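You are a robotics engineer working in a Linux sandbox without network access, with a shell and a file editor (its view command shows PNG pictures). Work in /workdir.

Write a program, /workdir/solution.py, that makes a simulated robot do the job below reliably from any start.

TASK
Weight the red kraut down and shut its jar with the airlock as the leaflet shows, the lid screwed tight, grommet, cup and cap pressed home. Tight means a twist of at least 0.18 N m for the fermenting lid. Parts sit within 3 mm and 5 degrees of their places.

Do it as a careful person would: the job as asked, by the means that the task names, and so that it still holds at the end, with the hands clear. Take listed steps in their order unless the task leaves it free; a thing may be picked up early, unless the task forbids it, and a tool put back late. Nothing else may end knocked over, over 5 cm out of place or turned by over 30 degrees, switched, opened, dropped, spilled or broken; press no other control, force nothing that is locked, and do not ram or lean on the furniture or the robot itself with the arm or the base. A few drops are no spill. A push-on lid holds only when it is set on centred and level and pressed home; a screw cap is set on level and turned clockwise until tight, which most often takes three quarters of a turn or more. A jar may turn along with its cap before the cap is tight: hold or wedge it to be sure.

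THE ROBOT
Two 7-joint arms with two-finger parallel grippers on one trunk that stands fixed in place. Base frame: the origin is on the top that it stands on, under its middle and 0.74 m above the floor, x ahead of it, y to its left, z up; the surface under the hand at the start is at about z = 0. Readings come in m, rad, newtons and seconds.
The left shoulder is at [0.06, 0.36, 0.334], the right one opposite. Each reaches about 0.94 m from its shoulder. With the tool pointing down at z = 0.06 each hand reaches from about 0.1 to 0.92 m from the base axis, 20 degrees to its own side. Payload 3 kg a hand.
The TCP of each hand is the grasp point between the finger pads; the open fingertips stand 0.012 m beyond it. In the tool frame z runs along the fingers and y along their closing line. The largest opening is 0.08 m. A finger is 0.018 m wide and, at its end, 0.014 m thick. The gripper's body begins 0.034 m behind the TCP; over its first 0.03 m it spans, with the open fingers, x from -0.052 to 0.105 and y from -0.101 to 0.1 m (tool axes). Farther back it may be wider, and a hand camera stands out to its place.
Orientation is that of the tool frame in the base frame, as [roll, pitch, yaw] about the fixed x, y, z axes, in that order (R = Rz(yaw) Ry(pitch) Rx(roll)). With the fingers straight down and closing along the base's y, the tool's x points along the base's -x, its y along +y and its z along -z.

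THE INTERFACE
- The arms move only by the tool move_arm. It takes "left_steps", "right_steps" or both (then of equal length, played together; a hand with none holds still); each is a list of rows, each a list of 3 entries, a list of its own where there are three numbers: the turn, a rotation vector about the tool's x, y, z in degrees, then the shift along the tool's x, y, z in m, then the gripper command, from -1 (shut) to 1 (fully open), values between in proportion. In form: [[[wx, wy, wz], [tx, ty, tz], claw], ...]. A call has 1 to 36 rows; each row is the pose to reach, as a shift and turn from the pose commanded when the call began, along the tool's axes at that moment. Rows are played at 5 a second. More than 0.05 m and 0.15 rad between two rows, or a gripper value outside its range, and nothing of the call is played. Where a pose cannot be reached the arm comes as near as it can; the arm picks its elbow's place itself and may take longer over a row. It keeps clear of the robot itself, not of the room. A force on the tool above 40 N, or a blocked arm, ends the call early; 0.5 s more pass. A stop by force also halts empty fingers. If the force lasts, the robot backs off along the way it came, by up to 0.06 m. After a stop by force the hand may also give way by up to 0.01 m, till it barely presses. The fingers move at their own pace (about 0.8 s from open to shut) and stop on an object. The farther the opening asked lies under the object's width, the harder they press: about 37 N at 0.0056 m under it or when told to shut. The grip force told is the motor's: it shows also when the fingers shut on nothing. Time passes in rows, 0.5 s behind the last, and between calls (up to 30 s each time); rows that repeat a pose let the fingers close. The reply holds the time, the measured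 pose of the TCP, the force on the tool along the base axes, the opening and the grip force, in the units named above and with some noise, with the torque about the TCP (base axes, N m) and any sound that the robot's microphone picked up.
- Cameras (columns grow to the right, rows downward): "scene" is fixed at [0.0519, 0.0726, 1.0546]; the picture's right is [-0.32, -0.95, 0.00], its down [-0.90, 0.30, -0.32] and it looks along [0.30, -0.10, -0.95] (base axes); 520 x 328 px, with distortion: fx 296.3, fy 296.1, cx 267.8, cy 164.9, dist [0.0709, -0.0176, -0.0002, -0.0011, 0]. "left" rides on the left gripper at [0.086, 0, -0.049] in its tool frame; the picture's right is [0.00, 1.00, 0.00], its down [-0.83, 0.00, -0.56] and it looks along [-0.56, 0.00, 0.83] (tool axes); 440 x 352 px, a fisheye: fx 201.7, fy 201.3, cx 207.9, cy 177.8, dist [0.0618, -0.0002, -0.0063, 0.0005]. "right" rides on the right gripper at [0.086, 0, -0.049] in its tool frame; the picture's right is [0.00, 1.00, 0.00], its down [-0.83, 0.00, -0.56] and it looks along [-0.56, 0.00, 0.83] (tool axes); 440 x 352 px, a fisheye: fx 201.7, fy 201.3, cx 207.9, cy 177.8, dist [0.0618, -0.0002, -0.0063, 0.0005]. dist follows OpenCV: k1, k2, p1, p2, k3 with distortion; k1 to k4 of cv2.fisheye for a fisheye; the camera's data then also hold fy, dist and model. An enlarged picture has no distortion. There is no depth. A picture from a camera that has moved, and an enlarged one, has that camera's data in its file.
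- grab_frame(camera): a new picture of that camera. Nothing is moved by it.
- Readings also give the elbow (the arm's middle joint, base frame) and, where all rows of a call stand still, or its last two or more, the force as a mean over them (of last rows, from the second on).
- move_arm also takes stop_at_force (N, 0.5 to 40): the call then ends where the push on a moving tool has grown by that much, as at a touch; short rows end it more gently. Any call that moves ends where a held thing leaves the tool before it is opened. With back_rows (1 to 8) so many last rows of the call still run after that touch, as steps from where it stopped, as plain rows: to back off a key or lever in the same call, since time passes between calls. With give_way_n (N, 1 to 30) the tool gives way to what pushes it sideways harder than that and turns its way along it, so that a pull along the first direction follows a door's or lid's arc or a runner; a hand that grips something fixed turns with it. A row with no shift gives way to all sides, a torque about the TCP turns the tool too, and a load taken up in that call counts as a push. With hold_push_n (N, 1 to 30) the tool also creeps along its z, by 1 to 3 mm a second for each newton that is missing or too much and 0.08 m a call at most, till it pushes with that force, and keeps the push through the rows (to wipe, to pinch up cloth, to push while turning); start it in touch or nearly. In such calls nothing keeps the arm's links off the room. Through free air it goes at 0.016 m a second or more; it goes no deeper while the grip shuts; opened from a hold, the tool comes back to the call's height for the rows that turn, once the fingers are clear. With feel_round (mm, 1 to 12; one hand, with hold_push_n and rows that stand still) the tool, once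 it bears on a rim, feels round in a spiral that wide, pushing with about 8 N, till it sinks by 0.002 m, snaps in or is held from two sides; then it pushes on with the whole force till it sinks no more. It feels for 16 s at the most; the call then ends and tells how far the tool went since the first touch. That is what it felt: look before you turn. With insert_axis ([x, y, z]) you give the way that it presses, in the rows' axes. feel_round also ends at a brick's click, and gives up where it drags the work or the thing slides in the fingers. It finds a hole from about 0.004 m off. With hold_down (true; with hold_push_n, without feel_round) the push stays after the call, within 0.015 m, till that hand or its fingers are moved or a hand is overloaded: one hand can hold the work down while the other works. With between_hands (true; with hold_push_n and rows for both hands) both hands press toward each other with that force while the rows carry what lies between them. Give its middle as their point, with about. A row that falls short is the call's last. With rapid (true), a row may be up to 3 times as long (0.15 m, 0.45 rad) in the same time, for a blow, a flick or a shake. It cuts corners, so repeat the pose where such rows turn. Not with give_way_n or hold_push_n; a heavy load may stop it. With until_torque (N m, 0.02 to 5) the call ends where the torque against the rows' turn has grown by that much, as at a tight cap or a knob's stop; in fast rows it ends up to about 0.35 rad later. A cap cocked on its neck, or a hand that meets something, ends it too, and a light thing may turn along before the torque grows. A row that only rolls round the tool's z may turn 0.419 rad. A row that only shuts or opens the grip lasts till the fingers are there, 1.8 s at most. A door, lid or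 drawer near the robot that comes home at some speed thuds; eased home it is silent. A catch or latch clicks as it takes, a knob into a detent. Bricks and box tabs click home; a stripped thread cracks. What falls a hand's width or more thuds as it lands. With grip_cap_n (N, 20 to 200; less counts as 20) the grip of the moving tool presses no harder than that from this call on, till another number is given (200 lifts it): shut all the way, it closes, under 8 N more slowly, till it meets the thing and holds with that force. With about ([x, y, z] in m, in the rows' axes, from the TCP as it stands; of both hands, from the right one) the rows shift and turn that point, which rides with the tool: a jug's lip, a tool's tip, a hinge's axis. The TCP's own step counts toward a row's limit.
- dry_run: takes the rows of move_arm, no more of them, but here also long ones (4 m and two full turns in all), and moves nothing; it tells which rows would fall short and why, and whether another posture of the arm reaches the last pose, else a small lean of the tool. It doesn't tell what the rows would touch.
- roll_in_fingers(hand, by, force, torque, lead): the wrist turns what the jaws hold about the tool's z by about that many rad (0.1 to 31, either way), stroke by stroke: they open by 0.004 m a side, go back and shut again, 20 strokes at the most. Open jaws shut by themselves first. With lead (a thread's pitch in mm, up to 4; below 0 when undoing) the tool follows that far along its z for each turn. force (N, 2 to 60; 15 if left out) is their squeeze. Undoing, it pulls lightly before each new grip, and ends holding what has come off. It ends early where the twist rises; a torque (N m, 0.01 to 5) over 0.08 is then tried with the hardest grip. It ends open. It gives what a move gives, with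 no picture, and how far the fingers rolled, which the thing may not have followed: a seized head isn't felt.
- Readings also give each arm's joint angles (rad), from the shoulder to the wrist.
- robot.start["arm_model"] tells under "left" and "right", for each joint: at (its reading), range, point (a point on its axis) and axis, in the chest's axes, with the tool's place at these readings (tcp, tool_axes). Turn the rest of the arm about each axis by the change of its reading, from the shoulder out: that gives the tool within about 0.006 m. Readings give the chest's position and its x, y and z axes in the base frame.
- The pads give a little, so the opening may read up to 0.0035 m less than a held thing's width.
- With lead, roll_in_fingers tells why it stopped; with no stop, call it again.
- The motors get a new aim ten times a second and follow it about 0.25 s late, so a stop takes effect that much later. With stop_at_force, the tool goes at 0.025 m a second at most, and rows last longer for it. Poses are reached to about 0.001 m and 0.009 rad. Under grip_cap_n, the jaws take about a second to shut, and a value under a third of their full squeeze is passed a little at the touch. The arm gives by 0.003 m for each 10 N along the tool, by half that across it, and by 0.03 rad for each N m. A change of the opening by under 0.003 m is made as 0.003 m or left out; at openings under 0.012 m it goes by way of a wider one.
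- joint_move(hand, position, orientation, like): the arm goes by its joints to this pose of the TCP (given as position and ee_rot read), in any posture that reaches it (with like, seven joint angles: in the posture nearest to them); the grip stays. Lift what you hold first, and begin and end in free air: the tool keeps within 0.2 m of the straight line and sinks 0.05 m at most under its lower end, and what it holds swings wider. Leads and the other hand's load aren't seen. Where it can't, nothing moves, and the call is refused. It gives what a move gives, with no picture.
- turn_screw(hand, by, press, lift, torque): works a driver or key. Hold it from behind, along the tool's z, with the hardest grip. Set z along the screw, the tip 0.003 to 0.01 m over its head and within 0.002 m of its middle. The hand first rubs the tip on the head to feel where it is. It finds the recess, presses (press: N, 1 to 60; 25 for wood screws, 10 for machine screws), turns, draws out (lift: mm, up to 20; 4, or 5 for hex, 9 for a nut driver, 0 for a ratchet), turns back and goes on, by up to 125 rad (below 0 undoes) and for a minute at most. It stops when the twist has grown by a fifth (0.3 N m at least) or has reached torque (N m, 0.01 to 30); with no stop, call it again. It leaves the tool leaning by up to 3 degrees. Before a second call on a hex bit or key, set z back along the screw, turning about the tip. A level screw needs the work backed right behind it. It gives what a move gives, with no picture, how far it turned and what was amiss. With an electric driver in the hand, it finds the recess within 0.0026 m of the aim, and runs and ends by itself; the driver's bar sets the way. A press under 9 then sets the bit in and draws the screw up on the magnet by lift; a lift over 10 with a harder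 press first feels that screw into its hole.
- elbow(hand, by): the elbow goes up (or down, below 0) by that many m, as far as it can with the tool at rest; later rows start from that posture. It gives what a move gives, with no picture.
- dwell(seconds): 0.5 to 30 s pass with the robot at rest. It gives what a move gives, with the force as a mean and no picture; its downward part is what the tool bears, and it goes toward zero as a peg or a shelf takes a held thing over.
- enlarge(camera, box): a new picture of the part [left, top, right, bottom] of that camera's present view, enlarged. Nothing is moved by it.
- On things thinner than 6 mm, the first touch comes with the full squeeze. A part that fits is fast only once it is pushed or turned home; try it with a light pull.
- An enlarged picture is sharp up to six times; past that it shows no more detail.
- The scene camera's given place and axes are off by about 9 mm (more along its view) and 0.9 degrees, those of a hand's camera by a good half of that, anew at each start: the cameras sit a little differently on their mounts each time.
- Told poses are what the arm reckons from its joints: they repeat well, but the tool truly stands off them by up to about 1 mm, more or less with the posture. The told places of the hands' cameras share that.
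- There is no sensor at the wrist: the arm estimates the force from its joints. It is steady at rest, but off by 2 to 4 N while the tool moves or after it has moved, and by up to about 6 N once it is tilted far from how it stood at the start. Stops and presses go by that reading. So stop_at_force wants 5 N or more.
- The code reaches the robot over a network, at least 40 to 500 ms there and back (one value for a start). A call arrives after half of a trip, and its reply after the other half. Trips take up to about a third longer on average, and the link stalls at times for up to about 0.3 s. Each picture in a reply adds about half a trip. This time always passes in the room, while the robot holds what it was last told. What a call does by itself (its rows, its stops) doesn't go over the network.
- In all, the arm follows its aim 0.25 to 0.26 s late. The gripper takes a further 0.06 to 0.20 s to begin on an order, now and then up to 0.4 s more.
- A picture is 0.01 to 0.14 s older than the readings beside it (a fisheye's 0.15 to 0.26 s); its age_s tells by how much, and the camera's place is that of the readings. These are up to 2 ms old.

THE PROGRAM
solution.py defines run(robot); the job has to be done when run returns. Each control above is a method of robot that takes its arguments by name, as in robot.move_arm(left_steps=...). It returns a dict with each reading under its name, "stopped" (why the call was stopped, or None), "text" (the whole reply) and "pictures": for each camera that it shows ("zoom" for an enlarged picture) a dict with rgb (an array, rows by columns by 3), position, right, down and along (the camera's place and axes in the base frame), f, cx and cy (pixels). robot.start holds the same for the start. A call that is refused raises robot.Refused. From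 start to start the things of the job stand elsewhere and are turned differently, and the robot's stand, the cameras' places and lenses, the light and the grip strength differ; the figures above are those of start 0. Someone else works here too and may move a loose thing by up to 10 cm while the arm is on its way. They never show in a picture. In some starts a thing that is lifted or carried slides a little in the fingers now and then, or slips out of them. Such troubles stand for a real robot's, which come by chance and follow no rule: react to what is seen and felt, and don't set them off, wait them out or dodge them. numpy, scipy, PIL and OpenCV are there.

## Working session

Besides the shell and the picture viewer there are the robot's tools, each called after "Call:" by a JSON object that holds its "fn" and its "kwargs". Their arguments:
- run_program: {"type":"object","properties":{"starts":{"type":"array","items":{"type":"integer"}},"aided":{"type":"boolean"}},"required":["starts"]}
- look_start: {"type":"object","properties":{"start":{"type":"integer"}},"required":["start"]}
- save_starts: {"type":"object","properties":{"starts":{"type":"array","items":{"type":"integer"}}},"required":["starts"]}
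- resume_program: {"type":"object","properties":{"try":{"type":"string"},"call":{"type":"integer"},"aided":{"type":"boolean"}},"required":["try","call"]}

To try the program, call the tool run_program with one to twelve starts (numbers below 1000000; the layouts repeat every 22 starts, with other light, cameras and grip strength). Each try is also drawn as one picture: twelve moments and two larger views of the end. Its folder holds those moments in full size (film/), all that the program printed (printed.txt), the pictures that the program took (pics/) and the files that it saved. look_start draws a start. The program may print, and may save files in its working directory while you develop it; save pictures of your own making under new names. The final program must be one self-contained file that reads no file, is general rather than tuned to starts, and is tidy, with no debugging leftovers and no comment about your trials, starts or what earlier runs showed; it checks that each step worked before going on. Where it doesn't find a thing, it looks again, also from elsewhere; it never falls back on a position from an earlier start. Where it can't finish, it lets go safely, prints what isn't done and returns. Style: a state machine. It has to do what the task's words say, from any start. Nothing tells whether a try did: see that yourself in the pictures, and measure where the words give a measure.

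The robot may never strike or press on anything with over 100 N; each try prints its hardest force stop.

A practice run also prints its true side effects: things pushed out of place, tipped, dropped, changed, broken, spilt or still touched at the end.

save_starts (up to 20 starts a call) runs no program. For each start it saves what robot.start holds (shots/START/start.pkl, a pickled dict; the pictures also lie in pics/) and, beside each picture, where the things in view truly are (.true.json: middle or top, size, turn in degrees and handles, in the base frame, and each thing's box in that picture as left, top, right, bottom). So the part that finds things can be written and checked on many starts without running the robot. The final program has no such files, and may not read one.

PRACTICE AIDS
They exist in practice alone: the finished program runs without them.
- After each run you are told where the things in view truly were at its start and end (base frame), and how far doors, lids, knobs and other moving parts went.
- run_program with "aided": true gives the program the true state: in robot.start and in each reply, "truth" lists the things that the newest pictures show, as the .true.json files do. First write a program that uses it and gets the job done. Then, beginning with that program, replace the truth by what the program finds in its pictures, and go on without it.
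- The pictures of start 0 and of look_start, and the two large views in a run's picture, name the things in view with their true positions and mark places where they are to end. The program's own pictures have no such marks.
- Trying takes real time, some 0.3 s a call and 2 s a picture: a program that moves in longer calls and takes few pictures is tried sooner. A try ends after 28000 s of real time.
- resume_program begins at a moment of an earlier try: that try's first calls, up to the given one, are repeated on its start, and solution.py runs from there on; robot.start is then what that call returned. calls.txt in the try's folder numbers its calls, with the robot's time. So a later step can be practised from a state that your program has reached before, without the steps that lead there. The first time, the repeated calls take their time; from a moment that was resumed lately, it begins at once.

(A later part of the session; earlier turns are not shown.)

Call:
{"fn": "run_program", "kwargs": {"starts": [0,1,2,3,4,5,8,9], "aided": true}}

```text
start 0: the program ran to its end; ended at 78 s after 54 calls; force stops 0; side effects: none; picture: runs/008_start0/film.png
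truly, at the start (base frame, m): kraut jar middle [0.203, -0.033, 0.061], turned 104.0 degrees; packing disc middle [0.189, 0.237, 0.025], turned -22.0 degrees; pickling weight middle [0.391, 0.299, 0.024], turned 140.0 degrees; jar seal middle [0.381, 0.149, 0.015], turned 173.0 degrees; airlock bell middle [0.321, -0.121, 0.029], turned 38.0 degrees; fermenting lid middle [0.274, -0.221, 0.03], turned 113.0 degrees; rubber grommet middle [0.257, -0.387, 0.01], turned 78.0 degrees; airlock cup middle [0.391, -0.134, 0.028], turned -114.0 degrees; airlock cap middle [0.405, -0.231, 0.023], turned 75.0 degrees; kraut jar leaflet middle [0.57, 0.0, 0.133], turned -90.0 degrees; blue t-shirt middle [0.285, -0.566, 0.028], its own corners (two of the hem, then the upper outer ends) [[0.222, -0.548, 0.002], [0.251, -0.635, 0.002], [0.281, -0.662, 0.001], [0.241, -0.484, 0.001]], the middle of its top edge [0.385, -0.587, 0.002], 20% lying open
truly, at the end (base frame, m): kraut jar middle [0.203, -0.033, 0.061], turned 104.0 degrees; packing disc middle [0.189, 0.237, 0.025], turned -22.0 degrees; pickling weight middle [0.391, 0.299, 0.024], turned 140.0 degrees; jar seal middle [0.381, 0.149, 0.015], turned 173.0 degrees; airlock bell middle [0.321, -0.121, 0.029], turned 38.0 degrees; fermenting lid middle [0.274, -0.221, 0.03], turned 113.0 degrees; rubber grommet middle [0.257, -0.387, 0.01], turned 78.0 degrees; airlock cup middle [0.391, -0.134, 0.028], turned -114.0 degrees; airlock cap middle [0.405, -0.231, 0.023], turned 75.0 degrees; blue t-shirt middle [0.285, -0.566, 0.028], its own corners (two of the hem, then the upper outer ends) [[0.222, -0.548, 0.002], [0.251, -0.635, 0.002], [0.281, -0.662, 0.001], [0.241, -0.484, 0.001]], the middle of its top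 edge [0.385, -0.587, 0.002], 20% lying open; kraut jar parts board middle [0.315, 0.23, 0.005], turned -90.0 degrees; kraut jar parts board middle [0.315, -0.23, 0.015], turned -90.0 degrees
 left [0.37 0.08 0.27] -> [0.3698, 0.0809, 0.2692] F [1.2, -0.8, -0.9] T [0.21, 0.18, 0.11] w 0.08 0.1 None [] 2.4 clk 31.9
mv left [0.39 0.02 0.27] -> [0.3906, 0.0192, 0.27] F [0.4, 2.4, 0.5] T [-0.13, 0.01, -0.11] w 0.08 0.0 None [] 2.1 clk 34.1
mv left [0.39 0.14 0.27] -> [0.3891, 0.1399, 0.2706] F [0.6, -1.2, -2.9] T [-0.02, 0.22, -0.05] w 0.08 0.1 None [] 1.9 clk 36.5
mv left [0.43 0.08 0.21] -> [0.4298, 0.0805, 0.2092] F [-1.0, 1.3, 0.6] T [-0.08, 0.02, 0.02] w 0.08 0.1 None [] 1.3 clk 38.6
mv left [0.38 0.4  0.36] -> [0.3811, 0.4004, 0.3606] F [-1.3, -0.6, -0.5] T [0.08, -0.02, -0.06] w 0.08 0.1 None [] 2.6 clk 41.8
mv right [ 0.42 -0.3   0.3 ] -> [0.42, -0.2997, 0.3] F [-2.6, 0.0, -1.8] T [0.2, -0.1, 0.0] w 0.08 0.1 None [] 2.0 clk 44.0
mv right [ 0.42   -0.2997  0.3   ] -> [0.4199, -0.3, 0.3002] F [-2.7, -0.2, -1.6] T [0.23, -0.12, -0.01] w 0.08 0.0 None [] 1.3 clk 45.6
mv right [ 0.4199 -0.3     0.3002] -> [0.4199, -0.3, 0.3001] F [-2.8, -0.2, -1.8] T [0.22, -0.12, -0.02] w 0.04 0.0 None [] 1.7 clk 48.0
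mv right [ 0.4199 -0.3     0.3001] -> [0.4199, -0.3, 0.3001] F [-2.4, 0.0, -1.8] T [0.2, -0.09, 0.01] w 0.0 28.5 None [] 1.5 clk 50.2
mv right [ 0.4199 -0.3     0.3001] -> [0.4199, -0.3, 0.3] F [-2.7, -0.2, -1.8] T [0.21, -0.11, 0.0] w 0.0797 0.2 None [] 1.9 clk 52.7
mv right [ 0.37 -0.08  0.27] -> [0.3699, -0.08, 0.2704] F [0.3, -0.2, -1.1] T [-0.01, 0.08, 0.11] w 0.0797 0.0 None [] 2.2 clk 55.3
mv right [0.41 0.   0.27] -> [0.4105, 0.0001, 0.27] F [-0.3, 0.0, -1.6] T [-0.01, -0.02, 0.15] w 0.0797 0.1 None [] 2.0 clk 57.9
mv right [ 0.41 -0.12  0.27] -> [0.4095, -0.1197, 0.2691] F [-0.7, -0.4, -0.9] T [0.01, -0.06, 0.11] w 0.0797 0.1 None [] 3.4 clk 62.0
mv right [ 0.45 -0.08  0.3 ] -> [0.4501, -0.0809, 0.3004] F [-3.0, 0.1, -0.3] T [0.11, -0.33, 0.0] w 0.0797 0.1 None [] 2.2 clk 64.8
mv right [ 0.37 -0.08  0.27] -> [0.3698, -0.0799, 0.2697] F [-0.4, 0.8, -0.1] T [-0.23, -0.08, 0.04] w 0.0797 0.1 None [] 2.2 clk 67.4
mv right [ 0.39 -0.14  0.27] -> [0.3903, -0.1399, 0.2708] F [-1.3, -0.2, -1.4] T [0.04, -0.07, -0.03] w 0.0797 0.1 None [] 1.8 clk 69.7
mv right [ 0.39 -0.02  0.27] -> [0.3902, -0.0196, 0.2689] F [-0.9, -0.8, -0.3] T [0.13, 0.0, 0.21] w 0.0797 0.0 None [] 2.3 clk 72.3
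mv right [ 0.43 -0.08  0.21] -> [0.4298, -0.0803, 0.2096] F [-2.0, 1.7, -0.9] T [-0.01, -0.27, 0.08] w 0.0797 0.2 None [] 1.5 clk 74.3
mv right [ 0.38 -0.4   0.36] -> [0.3802, -0.4007, 0.3602] F [-0.7, 0.6, -0.9] T [-0.19, -0.05, 0.18] w 0.0797 0.1 None [] 2.8 clk 77.5

start 1: the program ran to its end; ended at 89 s after 54 calls; force stops 0; side effects: none; picture: runs/008_start1/film.png
truly, at the start (base frame, m): kraut jar middle [0.272, -0.041, 0.061], turned 98.0 degrees; packing disc middle [0.177, 0.197, 0.025], turned 3.0 degrees; pickling weight middle [0.278, 0.356, 0.021], turned 136.0 degrees; jar seal middle [0.376, 0.135, 0.015], turned 152.0 degrees; airlock bell middle [0.283, -0.312, 0.029], turned 122.0 degrees; fermenting lid middle [0.235, -0.216, 0.03], turned -89.0 degrees; rubber grommet middle [0.328, -0.31, 0.02], turned -25.0 degrees; airlock cup middle [0.434, -0.257, 0.028], turned -57.0 degrees; airlock cap middle [0.427, -0.324, 0.023], turned 166.0 degrees; kraut jar leaflet middle [0.582, 0.037, 0.133], turned -87.0 degrees; kraut jar parts board middle [0.311, -0.245, 0.015], turned -89.0 degrees; blue t-shirt middle [0.285, -0.566, 0.028], its own corners (two of the hem, then the upper outer ends) [[0.222, -0.548, 0.002], [0.251, -0.635, 0.002], [0.281, -0.662, 0.001], [0.241, -0.484, 0.001]], the middle of its top edge [0.385, -0.587, 0.002], 20% lying open
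truly, at the end (base frame, m): kraut jar middle [0.272, -0.041, 0.061], turned 98.0 degrees; packing disc middle [0.177, 0.197, 0.025], turned 3.0 degrees; pickling weight middle [0.278, 0.356, 0.021], turned 136.0 degrees; jar seal middle [0.376, 0.135, 0.015], turned 152.0 degrees; airlock bell middle [0.283, -0.312, 0.029], turned 122.0 degrees; fermenting lid middle [0.235, -0.216, 0.03], turned -89.0 degrees; rubber grommet middle [0.328, -0.31, 0.02], turned -25.0 degrees; airlock cup middle [0.434, -0.257, 0.028], turned -57.0 degrees; airlock cap middle [0.427, -0.324, 0.023], turned 166.0 degrees; blue t-shirt middle [0.285, -0.566, 0.028], its own corners (two of the hem, then the upper outer ends) [[0.222, -0.548, 0.002], [0.251, -0.635, 0.002], [0.281, -0.662, 0.001], [0.241, -0.484, 0.001]], the middle of its top edge [0.385, -0.587, 0.002], 20% lying open; kraut jar parts board middle [0.311, -0.245, 0.015], turned -89.0 degrees; kraut jar parts board middle [0.315, 0.23, 0.005], turned -90.0 degrees
 0.7, 0.1] T [0.15, 0.18, -0.13] w 0.0796 0.1 None [] 2.2 clk 35.7
mv left [0.39  0.057 0.27 ] -> [0.3903, 0.0567, 0.2697] F [-0.3, 0.6, -0.6] T [0.17, 0.35, -0.03] w 0.0796 0.1 None [] 1.9 clk 38.4
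mv left [0.39  0.177 0.27 ] -> [0.3906, 0.1769, 0.2702] F [-0.4, 1.9, -0.8] T [-0.18, 0.01, -0.15] w 0.0796 0.1 None [] 1.9 clk 41.3
mv left [0.43  0.117 0.21 ] -> [0.4293, 0.1166, 0.209] F [0.1, 1.1, -0.5] T [-0.03, 0.15, -0.01] w 0.0796 0.1 None [] 1.7 clk 43.8
mv left [0.38 0.4  0.36] -> [0.3796, 0.4008, 0.3604] F [-1.1, 1.1, 0.3] T [0.03, -0.21, -0.17] w 0.0796 0.0 None [] 2.5 clk 47.5
mv right [ 0.42 -0.3   0.3 ] -> [0.4198, -0.3001, 0.3001] F [-1.7, 0.9, -0.2] T [-0.1, -0.1, 0.25] w 0.0799 0.1 None [] 2.3 clk 49.7
mv right [ 0.4198 -0.3001  0.3001] -> [0.4197, -0.3004, 0.3002] F [-1.7, 0.4, 0.1] T [-0.07, -0.12, 0.23] w 0.0799 0.1 None [] 1.4 clk 51.5
mv right [ 0.4197 -0.3004  0.3002] -> [0.4197, -0.3004, 0.3002] F [-1.9, 0.7, -0.1] T [-0.09, -0.13, 0.24] w 0.0401 0.1 None [] 1.9 clk 54.2
mv right [ 0.4197 -0.3004  0.3002] -> [0.4197, -0.3004, 0.3001] F [-1.8, 1.0, -0.1] T [-0.11, -0.12, 0.27] w 0.0 28.7 None [] 1.9 clk 56.9
mv right [ 0.4197 -0.3004  0.3001] -> [0.4197, -0.3004, 0.3001] F [-1.6, 0.6, 0.1] T [-0.09, -0.11, 0.24] w 0.0799 0.1 None [] 2.4 clk 59.8
mv right [ 0.37  -0.043  0.27 ] -> [0.37, -0.0433, 0.2704] F [0.6, -1.7, 0.3] T [0.14, 0.08, 0.15] w 0.0799 0.0 None [] 2.7 clk 62.8
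mv right [0.41  0.037 0.27 ] -> [0.4104, 0.037, 0.2699] F [-0.3, -1.8, 1.0] T [0.21, -0.07, 0.11] w 0.0799 0.0 None [] 2.4 clk 65.9
mv right [ 0.41  -0.083  0.27 ] -> [0.4101, -0.0824, 0.2696] F [-0.5, 0.6, -0.6] T [-0.07, -0.07, 0.07] w 0.0799 0.0 None [] 3.5 clk 70.4
mv right [ 0.45  -0.043  0.3  ] -> [0.4498, -0.043, 0.3007] F [-1.4, -0.6, 0.1] T [0.09, -0.04, 0.18] w 0.0799 0.1 None [] 2.5 clk 73.7
mv right [ 0.37  -0.043  0.27 ] -> [0.3698, -0.0432, 0.269] F [1.0, -0.7, -0.5] T [0.11, 0.06, 0.13] w 0.0799 0.0 None [] 2.4 clk 76.8
mv right [ 0.39  -0.103  0.27 ] -> [0.3899, -0.1026, 0.2712] F [-1.1, 1.3, -0.9] T [-0.04, -0.06, 0.13] w 0.0799 0.1 None [] 2.3 clk 79.5
mv right [0.39  0.017 0.27 ] -> [0.3907, 0.0167, 0.2693] F [0.5, -0.9, -1.5] T [0.13, -0.08, 0.14] w 0.0799 0.1 None [] 2.4 clk 82.4
mv right [ 0.43  -0.043  0.21 ] -> [0.4299, -0.0426, 0.2101] F [-1.0, 0.6, -0.1] T [0.01, -0.14, 0.14] w 0.0799 0.2 None [] 2.0 clk 84.9
mv right [ 0.38 -0.4   0.36] -> [0.3787, -0.4001, 0.3612] F [0.2, 0.9, -1.0] T [-0.12, 0.06, 0.14] w 0.0799 0.1 None [] 3.5 clk 89.1

start 2: the program ran to its end; ended at 88 s after 54 calls; force stops 0; side effects: none; picture: runs/008_start2/film.png
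truly, at the start (base frame, m): kraut jar middle [0.204, -0.007, 0.061], turned 174.0 degrees; packing disc middle [0.218, 0.322, 0.025], turned 67.0 degrees; pickling weight middle [0.347, 0.315, 0.024], turned 78.0 degrees; jar seal middle [0.309, 0.186, 0.015], turned 65.0 degrees; airlock bell middle [0.311, -0.355, 0.019], turned 94.0 degrees; fermenting lid middle [0.24, -0.2, 0.03], turned -90.0 degrees; rubber grommet middle [0.432, -0.11, 0.01], turned 85.0 degrees; airlock cup middle [0.334, -0.3, 0.028], turned 104.0 degrees; airlock cap middle [0.369, -0.141, 0.023], turned -9.0 degrees; kraut jar leaflet middle [0.59, 0.001, 0.133], turned -90.0 degrees; kraut jar parts board middle [0.301, 0.228, 0.005], turned -93.0 degrees; kraut jar parts board middle [0.315, -0.23, 0.015], turned -90.0 degrees
truly, at the end (base frame, m): kraut jar middle [0.204, -0.007, 0.061], turned 174.0 degrees; packing disc middle [0.218, 0.322, 0.025], turned 67.0 degrees; pickling weight middle [0.347, 0.315, 0.024], turned 78.0 degrees; jar seal middle [0.309, 0.186, 0.015], turned 65.0 degrees; airlock bell middle [0.311, -0.355, 0.019], turned 94.0 degrees; fermenting lid middle [0.24, -0.2, 0.03], turned -90.0 degrees; rubber grommet middle [0.432, -0.11, 0.01], turned 85.0 degrees; airlock cup middle [0.334, -0.3, 0.028], turned 104.0 degrees; airlock cap middle [0.369, -0.141, 0.023], turned -9.0 degrees; blue t-shirt middle [0.285, -0.566, 0.028], its own corners (two of the hem, then the upper outer ends) [[0.222, -0.548, 0.002], [0.251, -0.635, 0.002], [0.281, -0.662, 0.001], [0.241, -0.484, 0.001]], the middle of its top edge [0.385, -0.587, 0.002], 20% lying open; kraut jar parts board middle [0.315, -0.23, 0.015], turned -90.0 degrees; kraut jar parts board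 middle [0.301, 0.228, 0.005], turned -93.0 degrees
-0.8, -0.9, -1.0] T [0.02, -0.3, 0.14] w 0.0799 0.1 None [] 2.7 clk 36.6
mv left [0.39  0.021 0.27 ] -> [0.39, 0.0205, 0.2707] F [-0.4, -0.1, -0.4] T [0.02, 0.02, -0.08] w 0.0799 0.1 None [] 2.1 clk 39.2
mv left [0.39  0.141 0.27 ] -> [0.39, 0.141, 0.27] F [-0.3, -0.4, 0.1] T [0.2, 0.09, -0.13] w 0.0799 0.0 None [] 1.8 clk 42.0
mv left [0.43  0.081 0.21 ] -> [0.4293, 0.0812, 0.2094] F [-0.5, 0.2, 0.2] T [0.02, 0.04, -0.1] w 0.0799 0.1 None [] 1.8 clk 44.4
mv left [0.38 0.4  0.36] -> [0.3796, 0.4004, 0.36] F [0.1, -1.6, 0.0] T [0.18, 0.03, -0.09] w 0.0799 0.0 None [] 2.5 clk 48.0
mv right [ 0.42 -0.3   0.3 ] -> [0.4204, -0.2999, 0.3] F [-0.3, -0.7, 0.0] T [0.04, -0.04, -0.05] w 0.0799 0.0 None [] 2.0 clk 50.2
mv right [ 0.4204 -0.2999  0.3   ] -> [0.4204, -0.2997, 0.3004] F [-0.6, -0.7, -0.2] T [0.04, -0.05, -0.07] w 0.0799 0.0 None [] 1.4 clk 52.0
mv right [ 0.4204 -0.2997  0.3004] -> [0.4204, -0.2997, 0.3004] F [-0.5, -0.7, -0.2] T [0.06, -0.05, -0.06] w 0.0401 0.0 None [] 1.8 clk 54.6
mv right [ 0.4204 -0.2997  0.3004] -> [0.4204, -0.2997, 0.3003] F [-0.5, -0.7, -0.2] T [0.04, -0.03, -0.07] w 0.0 26.6 None [] 1.7 clk 57.2
mv right [ 0.4204 -0.2997  0.3003] -> [0.4204, -0.2997, 0.3002] F [-0.5, -0.8, -0.3] T [0.05, -0.03, -0.07] w 0.0796 0.0 None [] 1.8 clk 60.0
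mv right [ 0.37  -0.079  0.27 ] -> [0.3693, -0.079, 0.2709] F [-0.5, -1.1, 2.3] T [0.2, -0.11, 0.08] w 0.0796 0.0 None [] 2.7 clk 62.8
mv right [0.41  0.001 0.27 ] -> [0.4104, 0.0004, 0.2701] F [-2.0, -2.2, 1.1] T [0.26, -0.18, 0.17] w 0.0796 0.0 None [] 2.0 clk 65.8
mv right [ 0.41  -0.119  0.27 ] -> [0.4101, -0.1192, 0.2705] F [-0.2, 0.2, 0.4] T [0.06, 0.09, -0.01] w 0.0796 0.1 None [] 3.5 clk 70.2
mv right [ 0.45  -0.079  0.3  ] -> [0.4507, -0.0786, 0.2993] F [-1.2, 0.4, -0.4] T [-0.05, -0.1, 0.06] w 0.0796 0.1 None [] 2.6 clk 73.5
mv right [ 0.37  -0.079  0.27 ] -> [0.3697, -0.0788, 0.2702] F [0.0, -0.4, -0.2] T [0.09, 0.12, 0.06] w 0.0796 0.1 None [] 2.5 clk 76.5
mv right [ 0.39  -0.139  0.27 ] -> [0.3896, -0.1389, 0.2702] F [-0.3, 0.0, 0.2] T [0.07, 0.08, -0.16] w 0.0796 0.1 None [] 2.0 clk 79.1
mv right [ 0.39  -0.019  0.27 ] -> [0.3907, -0.0193, 0.27] F [-0.9, -0.8, 0.2] T [0.11, -0.03, 0.13] w 0.0796 0.0 None [] 2.1 clk 81.9
mv right [ 0.43  -0.079  0.21 ] -> [0.4301, -0.0786, 0.2093] F [-0.9, -0.2, 2.8] T [0.18, -0.12, 0.06] w 0.0796 0.1 None [] 2.0 clk 84.2
mv right [ 0.38 -0.4   0.36] -> [0.3781, -0.4003, 0.3603] F [1.3, -0.4, 0.3] T [0.1, 0.25, 0.02] w 0.0796 0.0 None [] 2.6 clk 88.0

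start 3: the program ran to its end; ended at 89 s after 54 calls; force stops 0; side effects: none; picture: runs/008_start3/film.png
truly, at the start (base frame, m): kraut jar middle [0.346, -0.004, 0.061], turned 89.0 degrees; packing disc middle [0.154, 0.239, 0.023], turned -102.0 degrees; pickling weight middle [0.291, 0.327, 0.024], turned 159.0 degrees; jar seal middle [0.349, 0.195, 0.015], turned -156.0 degrees; airlock bell middle [0.376, -0.231, 0.029], turned -143.0 degrees; fermenting lid middle [0.271, -0.177, 0.03], turned -155.0 degrees; rubber grommet middle [0.336, -0.291, 0.02], turned 158.0 degrees; airlock cup middle [0.359, -0.352, 0.024], turned -90.0 degrees; airlock cap middle [0.467, -0.334, 0.019], turned 145.0 degrees; kraut jar leaflet middle [0.587, -0.022, 0.133], turned -89.0 degrees; blue t-shirt middle [0.285, -0.566, 0.028], its own corners (two of the hem, then the upper outer ends) [[0.222, -0.548, 0.002], [0.251, -0.635, 0.002], [0.281, -0.662, 0.001], [0.241, -0.484, 0.001]], the middle of its top edge [0.385, -0.587, 0.002], 20% lying open; kraut jar parts board middle [0.315, 0.23, 0.005], turned -90.0 degrees; kraut jar parts board middle [0.315, -0.23, 0.015], turned -90.0 degrees
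truly, at the end (base frame, m): kraut jar middle [0.346, -0.004, 0.061], turned 89.0 degrees; packing disc middle [0.154, 0.239, 0.023], turned -102.0 degrees; pickling weight middle [0.291, 0.327, 0.024], turned 159.0 degrees; jar seal middle [0.349, 0.195, 0.015], turned -156.0 degrees; airlock bell middle [0.376, -0.231, 0.029], turned -143.0 degrees; fermenting lid middle [0.271, -0.177, 0.03], turned -155.0 degrees; rubber grommet middle [0.336, -0.291, 0.02], turned 158.0 degrees; airlock cup middle [0.359, -0.352, 0.024], turned -90.0 degrees; airlock cap middle [0.467, -0.334, 0.019], turned 145.0 degrees; blue t-shirt middle [0.285, -0.566, 0.028], its own corners (two of the hem, then the upper outer ends) [[0.222, -0.548, 0.002], [0.251, -0.635, 0.002], [0.281, -0.662, 0.001], [0.241, -0.484, 0.001]], the middle of its top edge [0.385, -0.587, 0.002], 20% lying open; kraut jar parts board middle [0.315, 0.23, 0.005], turned -90.0 degrees; kraut jar parts board middle [0.315, -0.23, 0.015], turned -90.0 degrees
1.4] T [0.06, 0.2, -0.38] w 0.0797 0.2 None [] 2.7 clk 36.5
mv left [ 0.39  -0.002  0.27 ] -> [0.3907, -0.002, 0.2688] F [-0.9, 0.8, 2.2] T [-0.03, 0.17, -0.16] w 0.0797 0.0 None [] 1.9 clk 39.4
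mv left [0.39  0.118 0.27 ] -> [0.3905, 0.1178, 0.2704] F [-1.3, -1.5, 2.0] T [0.22, -0.14, 0.03] w 0.0797 0.1 None [] 2.2 clk 42.3
mv left [0.43  0.058 0.21 ] -> [0.4302, 0.0586, 0.2087] F [-1.1, 1.0, 2.3] T [-0.08, -0.01, -0.15] w 0.0797 0.1 None [] 1.8 clk 44.8
mv left [0.38 0.4  0.36] -> [0.3795, 0.4013, 0.3602] F [-1.3, -1.7, -0.1] T [0.3, 0.02, -0.23] w 0.0797 0.0 None [] 3.2 clk 48.6
mv right [ 0.42 -0.3   0.3 ] -> [0.4198, -0.2996, 0.2996] F [-1.2, 0.7, 0.3] T [-0.02, -0.17, 0.0] w 0.0799 0.1 None [] 2.0 clk 50.9
mv right [ 0.4198 -0.2996  0.2996] -> [0.42, -0.2999, 0.2998] F [-0.8, 0.6, 0.4] T [-0.01, -0.11, -0.04] w 0.0799 0.1 None [] 1.6 clk 52.6
mv right [ 0.42   -0.2999  0.2998] -> [0.42, -0.2999, 0.2998] F [-0.7, 0.7, 0.3] T [-0.01, -0.1, -0.03] w 0.0401 0.0 None [] 1.8 clk 55.3
mv right [ 0.42   -0.2999  0.2998] -> [0.42, -0.2999, 0.2997] F [-0.8, 0.6, 0.4] T [-0.01, -0.1, -0.02] w 0.0 30.2 None [] 1.7 clk 58.0
mv right [ 0.42   -0.2999  0.2997] -> [0.42, -0.2998, 0.2996] F [-0.7, 0.6, 0.3] T [-0.01, -0.09, -0.04] w 0.0799 0.1 None [] 1.9 clk 60.8
mv right [ 0.37  -0.102  0.27 ] -> [0.3693, -0.1022, 0.2704] F [0.1, -2.4, -0.2] T [0.37, -0.15, -0.06] w 0.0799 0.0 None [] 2.5 clk 63.4
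mv right [ 0.41  -0.022  0.27 ] -> [0.4097, -0.0219, 0.2706] F [-1.5, -1.0, 0.5] T [0.12, -0.3, -0.06] w 0.0799 0.0 None [] 2.3 clk 66.5
mv right [ 0.41  -0.142  0.27 ] -> [0.41, -0.1422, 0.2699] F [-0.3, 0.0, -0.4] T [0.03, 0.03, 0.04] w 0.0799 0.1 None [] 3.5 clk 70.9
mv right [ 0.45  -0.102  0.3  ] -> [0.4499, -0.1025, 0.2997] F [-1.2, -1.3, -0.2] T [0.08, -0.14, -0.11] w 0.0799 0.1 None [] 2.6 clk 74.2
mv right [ 0.37  -0.102  0.27 ] -> [0.3702, -0.1021, 0.2701] F [0.5, 0.2, 1.0] T [0.15, -0.03, -0.06] w 0.0799 0.1 None [] 2.5 clk 77.2
mv right [ 0.39  -0.162  0.27 ] -> [0.3901, -0.1615, 0.2706] F [0.7, 0.1, 0.4] T [0.1, 0.13, 0.01] w 0.0799 0.1 None [] 2.3 clk 79.9
mv right [ 0.39  -0.042  0.27 ] -> [0.3902, -0.0424, 0.2693] F [-0.5, -2.3, 0.4] T [0.35, -0.16, -0.01] w 0.0799 0.1 None [] 2.3 clk 82.8
mv right [ 0.43  -0.102  0.21 ] -> [0.4297, -0.1016, 0.2102] F [-1.6, -1.0, -0.3] T [0.21, -0.11, 0.02] w 0.0799 0.1 None [] 1.9 clk 85.2
mv right [ 0.38 -0.4   0.36] -> [0.3809, -0.4003, 0.3607] F [0.9, -0.2, 0.4] T [0.07, 0.02, -0.06] w 0.0799 0.0 None [] 3.0 clk 88.9

start 4: the program ran to its end; ended at 75 s after 54 calls; force stops 0; side effects: none; picture: runs/008_start4/film.png
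truly, at the start (base frame, m): kraut jar middle [0.269, -0.009, 0.061], turned -91.0 degrees; packing disc middle [0.152, 0.237, 0.022], turned 100.0 degrees; pickling weight middle [0.284, 0.318, 0.024], turned -6.0 degrees; jar seal middle [0.397, 0.141, 0.015], turned 113.0 degrees; airlock bell middle [0.32, -0.165, 0.029], turned -31.0 degrees; fermenting lid middle [0.236, -0.204, 0.03], turned -89.0 degrees; rubber grommet middle [0.423, -0.201, 0.02], turned 150.0 degrees; airlock cup middle [0.409, -0.262, 0.028], turned 135.0 degrees; airlock cap middle [0.343, -0.31, 0.023], turned -86.0 degrees; kraut jar leaflet middle [0.577, 0.064, 0.133], turned -92.0 degrees; kraut jar parts board middle [0.315, 0.23, 0.005], turned -90.0 degrees
truly, at the end (base frame, m): kraut jar middle [0.269, -0.009, 0.061], turned -91.0 degrees; packing disc middle [0.152, 0.237, 0.022], turned 100.0 degrees; pickling weight middle [0.284, 0.318, 0.024], turned -6.0 degrees; jar seal middle [0.397, 0.141, 0.015], turned 113.0 degrees; airlock bell middle [0.32, -0.165, 0.029], turned -31.0 degrees; fermenting lid middle [0.236, -0.204, 0.03], turned -89.0 degrees; rubber grommet middle [0.423, -0.201, 0.02], turned 150.0 degrees; airlock cup middle [0.409, -0.262, 0.028], turned 135.0 degrees; airlock cap middle [0.343, -0.31, 0.023], turned -86.0 degrees; blue t-shirt middle [0.285, -0.566, 0.028], its own corners (two of the hem, then the upper outer ends) [[0.222, -0.548, 0.002], [0.251, -0.635, 0.002], [0.281, -0.662, 0.001], [0.241, -0.484, 0.001]], the middle of its top edge [0.385, -0.587, 0.002], 20% lying open; kraut jar parts board middle [0.311, -0.233, 0.015], turned -89.0 degrees; kraut jar parts board middle [0.315, 0.23, 0.005], turned -90.0 degrees
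27 ] -> [0.3702, 0.1444, 0.2705] F [-1.7, 1.5, 0.8] T [-0.13, -0.46, -0.07] w 0.08 0.0 None [] 2.1 clk 31.1
mv left [0.39  0.084 0.27 ] -> [0.3904, 0.0835, 0.2693] F [-1.8, 2.7, -0.9] T [-0.43, -0.03, 0.13] w 0.08 0.1 None [] 1.6 clk 33.2
mv left [0.39  0.204 0.27 ] -> [0.3891, 0.2036, 0.2704] F [-1.1, 1.2, -0.5] T [-0.42, -0.36, 0.35] w 0.08 0.1 None [] 1.9 clk 35.6
mv left [0.43  0.144 0.21 ] -> [0.4306, 0.1443, 0.2098] F [-1.0, 0.4, 0.9] T [-0.28, -0.2, 0.12] w 0.08 0.0 None [] 1.5 clk 37.5
mv left [0.38 0.4  0.36] -> [0.3804, 0.401, 0.3603] F [-0.7, 0.1, -0.7] T [-0.22, -0.18, 0.11] w 0.08 0.1 None [] 2.3 clk 40.5
mv right [ 0.42 -0.3   0.3 ] -> [0.4196, -0.2997, 0.2995] F [0.1, 0.3, -0.3] T [-0.09, -0.15, 0.11] w 0.08 0.0 None [] 1.9 clk 42.5
mv right [ 0.4196 -0.2997  0.2995] -> [0.4194, -0.3, 0.2996] F [0.3, 0.4, -0.4] T [-0.1, -0.13, 0.12] w 0.08 0.1 None [] 1.5 clk 44.1
mv right [ 0.4194 -0.3     0.2996] -> [0.4195, -0.3, 0.2996] F [0.3, 0.2, -0.5] T [-0.09, -0.13, 0.11] w 0.04 0.1 None [] 1.6 clk 46.2
mv right [ 0.4195 -0.3     0.2996] -> [0.4195, -0.3, 0.2995] F [0.3, 0.3, -0.4] T [-0.1, -0.13, 0.12] w 0.0 27.6 None [] 1.6 clk 48.4
mv right [ 0.4195 -0.3     0.2995] -> [0.4195, -0.3, 0.2994] F [0.4, 0.4, -0.4] T [-0.09, -0.13, 0.12] w 0.08 0.0 None [] 1.6 clk 50.5
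mv right [ 0.37  -0.016  0.27 ] -> [0.3711, -0.0154, 0.2707] F [-1.9, 0.2, 1.1] T [-0.09, -0.36, -0.14] w 0.08 0.1 None [] 3.1 clk 53.5
mv right [0.41  0.064 0.27 ] -> [0.4104, 0.0636, 0.2701] F [-0.5, -0.4, 2.5] T [-0.11, -0.23, -0.04] w 0.08 0.0 None [] 2.3 clk 56.0
mv right [ 0.41  -0.056  0.27 ] -> [0.4094, -0.0559, 0.2692] F [-1.1, 1.4, 0.0] T [-0.16, -0.01, -0.12] w 0.08 0.1 None [] 3.6 clk 60.0
mv right [ 0.45  -0.016  0.3  ] -> [0.4502, -0.0162, 0.3] F [1.6, -0.8, -0.3] T [-0.03, 0.05, -0.12] w 0.08 0.0 None [] 2.5 clk 62.7
mv right [ 0.37  -0.016  0.27 ] -> [0.3694, -0.016, 0.2699] F [-0.9, -0.2, -0.1] T [-0.01, -0.12, -0.15] w 0.08 0.1 None [] 2.2 clk 65.3
mv right [ 0.39  -0.076  0.27 ] -> [0.3898, -0.0757, 0.2703] F [0.4, 1.2, 1.8] T [-0.27, 0.07, -0.01] w 0.08 0.0 None [] 1.6 clk 67.5
mv right [0.39  0.044 0.27 ] -> [0.3899, 0.0444, 0.2697] F [-1.6, -1.6, -0.2] T [0.19, -0.23, 0.0] w 0.08 0.0 None [] 2.0 clk 69.8
mv right [ 0.43  -0.016  0.21 ] -> [0.43, -0.0165, 0.2101] F [1.7, 1.1, 0.9] T [-0.11, 0.25, -0.06] w 0.08 0.1 None [] 1.8 clk 71.7
mv right [ 0.38 -0.4   0.36] -> [0.3801, -0.4005, 0.3614] F [-0.4, 0.7, 0.5] T [-0.05, 0.06, -0.23] w 0.08 0.1 None [] 3.2 clk 75.3

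start 5: the program ran to its end; ended at 81 s after 54 calls; force stops 0; side effects: none; picture: runs/008_start5/film.png
truly, at the start (base frame, m): kraut jar middle [0.219, 0.024, 0.061], turned 87.0 degrees; packing disc middle [0.169, 0.258, 0.025], turned -117.0 degrees; pickling weight middle [0.293, 0.338, 0.024], turned -106.0 degrees; jar seal middle [0.314, 0.201, 0.015], turned -80.0 degrees; airlock bell middle [0.425, -0.098, 0.01], turned -8.0 degrees; fermenting lid middle [0.265, -0.196, 0.03], turned 38.0 degrees; rubber grommet middle [0.478, -0.251, 0.01], turned -113.0 degrees; airlock cup middle [0.282, -0.328, 0.028], turned 12.0 degrees; airlock cap middle [0.434, -0.324, 0.023], turned 76.0 degrees; kraut jar leaflet middle [0.58, 0.009, 0.133], turned -93.0 degrees; kraut jar parts board middle [0.315, -0.23, 0.015], turned -90.0 degrees; kraut jar parts board middle [0.286, 0.274, 0.005], turned -88.0 degrees
truly, at the end (base frame, m): kraut jar middle [0.219, 0.024, 0.061], turned 87.0 degrees; packing disc middle [0.169, 0.258, 0.025], turned -117.0 degrees; pickling weight middle [0.293, 0.338, 0.024], turned -106.0 degrees; jar seal middle [0.314, 0.201, 0.015], turned -80.0 degrees; airlock bell middle [0.425, -0.098, 0.01], turned -8.0 degrees; fermenting lid middle [0.265, -0.196, 0.03], turned 38.0 degrees; rubber grommet middle [0.478, -0.251, 0.01], turned -113.0 degrees; airlock cup middle [0.282, -0.328, 0.028], turned 12.0 degrees; airlock cap middle [0.434, -0.324, 0.023], turned 76.0 degrees; blue t-shirt middle [0.285, -0.566, 0.028], its own corners (two of the hem, then the upper outer ends) [[0.222, -0.548, 0.002], [0.251, -0.635, 0.002], [0.281, -0.662, 0.001], [0.241, -0.484, 0.001]], the middle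 of its top edge [0.385, -0.587, 0.002], 20% lying open; kraut jar parts board middle [0.286, 0.274, 0.005], turned -88.0 degrees; kraut jar parts board middle [0.315, -0.23, 0.015], turned -90.0 degrees
1, -0.04] w 0.0796 0.1 None [] 2.7 clk 33.4
mv left [0.39  0.029 0.27 ] -> [0.3903, 0.0295, 0.2693] F [-0.4, 0.4, -0.7] T [-0.07, -0.07, -0.05] w 0.0796 0.0 None [] 2.2 clk 35.9
mv left [0.39  0.149 0.27 ] -> [0.3896, 0.1473, 0.2704] F [0.4, -0.6, 0.3] T [0.22, 0.12, -0.3] w 0.0796 0.2 None [] 1.7 clk 38.5
mv left [0.43  0.089 0.21 ] -> [0.4302, 0.0902, 0.2093] F [-0.1, 0.7, 1.4] T [-0.04, 0.12, -0.03] w 0.0796 0.0 None [] 1.8 clk 40.7
mv left [0.38 0.4  0.36] -> [0.3809, 0.3992, 0.3608] F [0.4, 0.6, 0.4] T [-0.05, 0.05, -0.09] w 0.0796 0.0 None [] 3.2 clk 44.3
mv right [ 0.42 -0.3   0.3 ] -> [0.4209, -0.3002, 0.2998] F [-2.4, -0.7, 0.0] T [-0.09, -0.32, -0.22] w 0.0799 0.1 None [] 2.1 clk 46.5
mv right [ 0.4209 -0.3002  0.2998] -> [0.4209, -0.3004, 0.2998] F [-2.3, -0.8, 0.1] T [-0.08, -0.32, -0.22] w 0.0799 0.0 None [] 1.6 clk 48.2
mv right [ 0.4209 -0.3004  0.2998] -> [0.4209, -0.3004, 0.2998] F [-2.4, -0.7, 0.1] T [-0.09, -0.33, -0.21] w 0.04 0.1 None [] 1.7 clk 50.6
mv right [ 0.4209 -0.3004  0.2998] -> [0.4209, -0.3004, 0.2998] F [-2.4, -0.8, -0.1] T [-0.08, -0.31, -0.22] w 0.0 26.7 None [] 1.6 clk 52.9
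mv right [ 0.4209 -0.3004  0.2998] -> [0.4209, -0.3003, 0.2997] F [-2.3, -0.8, -0.1] T [-0.08, -0.32, -0.22] w 0.0799 0.0 None [] 1.6 clk 55.2
mv right [ 0.37  -0.071  0.27 ] -> [0.3699, -0.0704, 0.2712] F [-1.3, -0.9, 0.2] T [0.17, -0.11, -0.05] w 0.0799 0.0 None [] 2.2 clk 57.9
mv right [0.41  0.009 0.27 ] -> [0.4104, 0.009, 0.2694] F [-0.3, 0.3, 0.9] T [-0.09, -0.06, 0.01] w 0.0799 0.1 None [] 2.0 clk 60.7
mv right [ 0.41  -0.111  0.27 ] -> [0.4097, -0.1114, 0.2698] F [-1.5, 1.0, 0.4] T [-0.03, -0.01, -0.01] w 0.0799 0.1 None [] 3.4 clk 64.8
mv right [ 0.45  -0.071  0.3  ] -> [0.4499, -0.071, 0.2998] F [-1.3, -0.4, -0.7] T [-0.03, -0.22, -0.25] w 0.0799 0.1 None [] 2.7 clk 67.8
mv right [ 0.37  -0.071  0.27 ] -> [0.3698, -0.0717, 0.2704] F [0.1, -0.3, 0.2] T [0.1, 0.07, 0.14] w 0.0799 0.0 None [] 2.3 clk 70.5
mv right [ 0.39  -0.131  0.27 ] -> [0.3898, -0.1301, 0.2696] F [-1.5, 0.8, 0.9] T [-0.25, -0.09, -0.12] w 0.0799 0.1 None [] 2.1 clk 72.9
mv right [ 0.39  -0.011  0.27 ] -> [0.3894, -0.0114, 0.2706] F [-1.2, -0.6, 0.3] T [-0.07, -0.24, 0.07] w 0.0799 0.0 None [] 2.2 clk 75.5
mv right [ 0.43  -0.071  0.21 ] -> [0.431, -0.0706, 0.2095] F [-0.3, -0.8, -1.1] T [-0.05, 0.12, -0.04] w 0.0799 0.0 None [] 2.0 clk 77.6
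mv right [ 0.38 -0.4   0.36] -> [0.3796, -0.4004, 0.3607] F [-0.6, -0.5, 0.4] T [-0.09, 0.08, -0.26] w 0.0799 0.1 None [] 3.2 clk 81.3

start 8: the program ran to its end; ended at 79 s after 54 calls; force stops 0; side effects: none; picture: runs/008_start8/film.png
truly, at the start (base frame, m): kraut jar middle [0.207, -0.015, 0.061], turned -155.0 degrees; packing disc middle [0.166, 0.241, 0.025], turned -66.0 degrees; pickling weight middle [0.327, 0.345, 0.022], turned -170.0 degrees; jar seal middle [0.352, 0.154, 0.015], turned -37.0 degrees; airlock bell middle [0.322, -0.175, 0.029], turned 170.0 degrees; fermenting lid middle [0.24, -0.2, 0.03], turned -90.0 degrees; rubber grommet middle [0.324, -0.26, 0.02], turned -19.0 degrees; airlock cup middle [0.387, -0.24, 0.028], turned -67.0 degrees; airlock cap middle [0.439, -0.319, 0.023], turned 94.0 degrees; kraut jar leaflet middle [0.586, 0.017, 0.133], turned -90.0 degrees; kraut jar parts board middle [0.305, 0.228, 0.005], turned -92.0 degrees; kraut jar parts board middle [0.315, -0.23, 0.015], turned -90.0 degrees
truly, at the end (base frame, m): kraut jar middle [0.207, -0.015, 0.061], turned -155.0 degrees; packing disc middle [0.166, 0.241, 0.025], turned -66.0 degrees; pickling weight middle [0.327, 0.345, 0.022], turned -170.0 degrees; jar seal middle [0.352, 0.154, 0.015], turned -37.0 degrees; airlock bell middle [0.322, -0.175, 0.029], turned 170.0 degrees; fermenting lid middle [0.24, -0.2, 0.03], turned -90.0 degrees; rubber grommet middle [0.324, -0.26, 0.02], turned -19.0 degrees; airlock cup middle [0.387, -0.24, 0.028], turned -67.0 degrees; airlock cap middle [0.439, -0.319, 0.023], turned 94.0 degrees; blue t-shirt middle [0.285, -0.566, 0.028], its own corners (two of the hem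, then the upper outer ends) [[0.222, -0.548, 0.002], [0.251, -0.635, 0.002], [0.281, -0.662, 0.001], [0.241, -0.484, 0.001]], the middle of its top edge [0.385, -0.587, 0.002], 20% lying open; kraut jar parts board middle [0.315, -0.23, 0.015], turned -90.0 degrees; kraut jar parts board middle [0.305, 0.228, 0.005], turned -92.0 degrees
0.7, 1.0, 0.3] T [0.16, 0.01, 0.11] w 0.08 0.1 None [] 2.2 clk 32.3
mv left [0.39  0.037 0.27 ] -> [0.3902, 0.0368, 0.2703] F [-0.1, 1.0, 0.9] T [-0.05, 0.15, 0.17] w 0.08 0.0 None [] 1.6 clk 34.5
mv left [0.39  0.157 0.27 ] -> [0.39, 0.1569, 0.2697] F [-1.9, 3.3, 0.2] T [-0.31, -0.16, 0.07] w 0.08 0.1 None [] 1.9 clk 37.0
mv left [0.43  0.097 0.21 ] -> [0.4295, 0.0966, 0.2094] F [-2.6, 1.3, -0.3] T [-0.09, -0.05, 0.11] w 0.08 0.0 None [] 1.6 clk 39.0
mv left [0.38 0.4  0.36] -> [0.3805, 0.4005, 0.3601] F [-1.6, 0.9, 0.0] T [0.09, -0.16, 0.0] w 0.08 0.0 None [] 2.8 clk 42.3
mv right [ 0.42 -0.3   0.3 ] -> [0.4207, -0.3007, 0.3004] F [-1.3, -0.4, -1.3] T [-0.27, -0.06, 0.06] w 0.08 0.1 None [] 1.9 clk 44.4
mv right [ 0.4207 -0.3007  0.3004] -> [0.4206, -0.3006, 0.3004] F [-1.3, -0.4, -1.4] T [-0.28, -0.05, 0.05] w 0.08 0.0 None [] 1.2 clk 46.0
mv right [ 0.4206 -0.3006  0.3004] -> [0.4206, -0.3006, 0.3003] F [-1.4, -0.4, -1.3] T [-0.28, -0.06, 0.06] w 0.0399 0.1 None [] 1.9 clk 48.2
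mv right [ 0.4206 -0.3006  0.3003] -> [0.4206, -0.3006, 0.3002] F [-1.4, -0.4, -1.4] T [-0.28, -0.04, 0.06] w 0.0 27.6 None [] 2.1 clk 50.6
mv right [ 0.4206 -0.3006  0.3002] -> [0.4207, -0.3005, 0.3001] F [-1.4, -0.4, -1.4] T [-0.28, -0.05, 0.06] w 0.0798 0.0 None [] 2.4 clk 53.2
mv right [ 0.37  -0.063  0.27 ] -> [0.3697, -0.0624, 0.2706] F [-1.5, -1.3, -0.2] T [0.06, -0.18, 0.06] w 0.0798 0.1 None [] 3.1 clk 56.0
mv right [0.41  0.017 0.27 ] -> [0.4113, 0.016, 0.2695] F [0.2, -0.3, 0.2] T [-0.23, -0.05, -0.04] w 0.0798 0.1 None [] 2.4 clk 58.7
mv right [ 0.41  -0.103  0.27 ] -> [0.4097, -0.1022, 0.2697] F [0.9, -0.1, -1.5] T [-0.13, 0.08, 0.11] w 0.0798 0.0 None [] 3.7 clk 62.7
mv right [ 0.45  -0.063  0.3  ] -> [0.4501, -0.0639, 0.2998] F [-1.5, 0.0, -1.5] T [-0.33, -0.02, 0.16] w 0.0798 0.1 None [] 2.6 clk 65.5
mv right [ 0.37  -0.063  0.27 ] -> [0.3695, -0.0626, 0.2695] F [0.0, -1.5, 0.1] T [0.19, 0.0, 0.2] w 0.0798 0.0 None [] 2.2 clk 68.1
mv right [ 0.39  -0.123  0.27 ] -> [0.3907, -0.1232, 0.2708] F [-1.7, 0.0, -1.6] T [-0.03, -0.05, -0.03] w 0.0798 0.1 None [] 2.3 clk 70.6
mv right [ 0.39  -0.003  0.27 ] -> [0.3901, -0.0031, 0.2689] F [0.1, -1.7, -1.0] T [0.19, 0.04, 0.11] w 0.0798 0.1 None [] 2.3 clk 73.0
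mv right [ 0.43  -0.063  0.21 ] -> [0.4301, -0.0626, 0.2099] F [0.4, -0.6, 0.3] T [-0.2, 0.13, 0.16] w 0.0798 0.0 None [] 1.6 clk 75.0
mv right [ 0.38 -0.4   0.36] -> [0.3783, -0.4005, 0.359] F [-1.3, 0.8, -0.2] T [-0.1, 0.03, 0.04] w 0.0798 0.0 None [] 3.1 clk 78.6

start 9: the program ran to its end; ended at 79 s after 54 calls; force stops 0; side effects: none; picture: runs/008_start9/film.png
truly, at the start (base frame, m): kraut jar middle [0.307, 0.003, 0.061], turned -76.0 degrees; packing disc middle [0.159, 0.237, 0.025], turned -82.0 degrees; pickling weight middle [0.281, 0.353, 0.024], turned -66.0 degrees; jar seal middle [0.359, 0.192, 0.015], turned 177.0 degrees; airlock bell middle [0.35, -0.307, 0.029], turned -72.0 degrees; fermenting lid middle [0.246, -0.175, 0.03], turned -178.0 degrees; rubber grommet middle [0.26, -0.344, 0.02], turned 163.0 degrees; airlock cup middle [0.367, -0.065, 0.018], turned -111.0 degrees; airlock cap middle [0.407, -0.27, 0.023], turned 84.0 degrees; kraut jar leaflet middle [0.591, 0.02, 0.133], turned -90.0 degrees; kraut jar parts board middle [0.309, -0.238, 0.015], turned -89.0 degrees
truly, at the end (base frame, m): kraut jar middle [0.307, 0.003, 0.061], turned -76.0 degrees; packing disc middle [0.159, 0.237, 0.025], turned -82.0 degrees; pickling weight middle [0.281, 0.353, 0.024], turned -66.0 degrees; jar seal middle [0.359, 0.192, 0.015], turned 177.0 degrees; airlock bell middle [0.35, -0.307, 0.029], turned -72.0 degrees; fermenting lid middle [0.246, -0.175, 0.03], turned -178.0 degrees; rubber grommet middle [0.26, -0.344, 0.02], turned 163.0 degrees; airlock cup middle [0.367, -0.065, 0.018], turned -111.0 degrees; airlock cap middle [0.407, -0.27, 0.023], turned 84.0 degrees; blue t-shirt middle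 [0.285, -0.566, 0.028], its own corners (two of the hem, then the upper outer ends) [[0.222, -0.548, 0.002], [0.251, -0.635, 0.002], [0.281, -0.662, 0.001], [0.241, -0.484, 0.001]], the middle of its top edge [0.385, -0.587, 0.002], 20% lying open; kraut jar parts board middle [0.301, 0.259, 0.005], turned -83.0 degrees; kraut jar parts board middle [0.309, -0.238, 0.015], turned -89.0 degrees
02, 0.2697] F [-1.4, -0.7, -0.4] T [0.1, -0.43, 0.19] w 0.0796 0.0 None [] 2.0 clk 32.7
mv left [0.39 0.04 0.27] -> [0.3899, 0.0402, 0.2703] F [0.7, 0.7, -2.3] T [0.28, -0.03, 0.14] w 0.0796 0.1 None [] 1.8 clk 34.9
mv left [0.39 0.16 0.27] -> [0.3908, 0.1596, 0.2696] F [-0.9, 0.6, 2.4] T [0.16, -0.3, 0.05] w 0.0796 0.0 None [] 2.0 clk 37.4
mv left [0.43 0.1  0.21] -> [0.4299, 0.1004, 0.2097] F [0.6, 0.8, 0.1] T [-0.05, -0.13, 0.01] w 0.0796 0.1 None [] 1.7 clk 39.5
mv left [0.38 0.4  0.36] -> [0.3804, 0.4005, 0.3603] F [0.2, -2.1, -0.7] T [0.27, -0.22, -0.05] w 0.0796 0.1 None [] 2.5 clk 42.7
mv right [ 0.42 -0.3   0.3 ] -> [0.4205, -0.3, 0.2998] F [-1.8, -0.1, -1.4] T [-0.09, -0.04, -0.06] w 0.0799 0.0 None [] 1.7 clk 44.8
mv right [ 0.4205 -0.3     0.2998] -> [0.4205, -0.3001, 0.2997] F [-2.1, -0.3, -1.4] T [-0.07, -0.07, -0.06] w 0.0799 0.0 None [] 1.3 clk 46.4
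mv right [ 0.4205 -0.3001  0.2997] -> [0.4204, -0.3001, 0.2997] F [-2.0, -0.1, -1.5] T [-0.08, -0.06, -0.06] w 0.0401 0.2 None [] 1.8 clk 48.7
mv right [ 0.4204 -0.3001  0.2997] -> [0.4204, -0.3001, 0.2996] F [-1.9, -0.3, -1.3] T [-0.06, -0.05, -0.07] w 0.0 23.5 None [] 2.0 clk 51.1
mv right [ 0.4204 -0.3001  0.2996] -> [0.4204, -0.3001, 0.2995] F [-1.9, -0.2, -1.2] T [-0.08, -0.06, -0.07] w 0.0796 0.1 None [] 1.9 clk 53.6
mv right [ 0.37 -0.06  0.27] -> [0.3707, -0.0601, 0.2702] F [-0.5, -0.5, 0.1] T [0.03, -0.08, -0.2] w 0.0796 0.1 None [] 2.4 clk 56.4
mv right [0.41 0.02 0.27] -> [0.4098, 0.0197, 0.2705] F [-0.3, -0.8, 1.3] T [0.09, -0.1, -0.13] w 0.0796 0.0 None [] 2.4 clk 59.1
mv right [ 0.41 -0.1   0.27] -> [0.4102, -0.0998, 0.2698] F [-0.7, 0.7, -0.4] T [-0.08, -0.05, -0.27] w 0.0796 0.0 None [] 3.7 clk 63.2
mv right [ 0.45 -0.06  0.3 ] -> [0.4497, -0.0602, 0.2997] F [-1.4, 0.0, -1.2] T [-0.08, -0.12, -0.19] w 0.0796 0.0 None [] 2.4 clk 66.0
mv right [ 0.37 -0.06  0.27] -> [0.3701, -0.0599, 0.27] F [0.6, -2.2, 1.0] T [0.12, 0.03, -0.16] w 0.0796 0.1 None [] 2.1 clk 68.7
mv right [ 0.39 -0.12  0.27] -> [0.3896, -0.1199, 0.27] F [0.0, -0.5, -1.1] T [0.05, 0.03, -0.15] w 0.0796 0.0 None [] 1.9 clk 71.0
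mv right [0.39 0.   0.27] -> [0.3902, 0.0, 0.2704] F [-0.6, -2.1, 0.8] T [0.23, -0.26, -0.1] w 0.0796 0.0 None [] 2.2 clk 73.4
mv right [ 0.43 -0.06  0.21] -> [0.43, -0.0601, 0.2097] F [-1.0, -0.3, 0.4] T [-0.07, -0.04, -0.03] w 0.0796 0.1 None [] 1.8 clk 75.5
mv right [ 0.38 -0.4   0.36] -> [0.3788, -0.3995, 0.3609] F [-0.6, 0.7, -0.7] T [-0.08, 0.01, -0.08] w 0.0796 0.2 None [] 3.1 clk 79.2
```

```bash
cd /workdir; ls runs
```

```text
002_start2
003_start0
004_start0
005_start0
006_start0
007_start0
008_start0
008_start1
008_start2
008_start3
008_start4
008_start5
008_start8
008_start9
```

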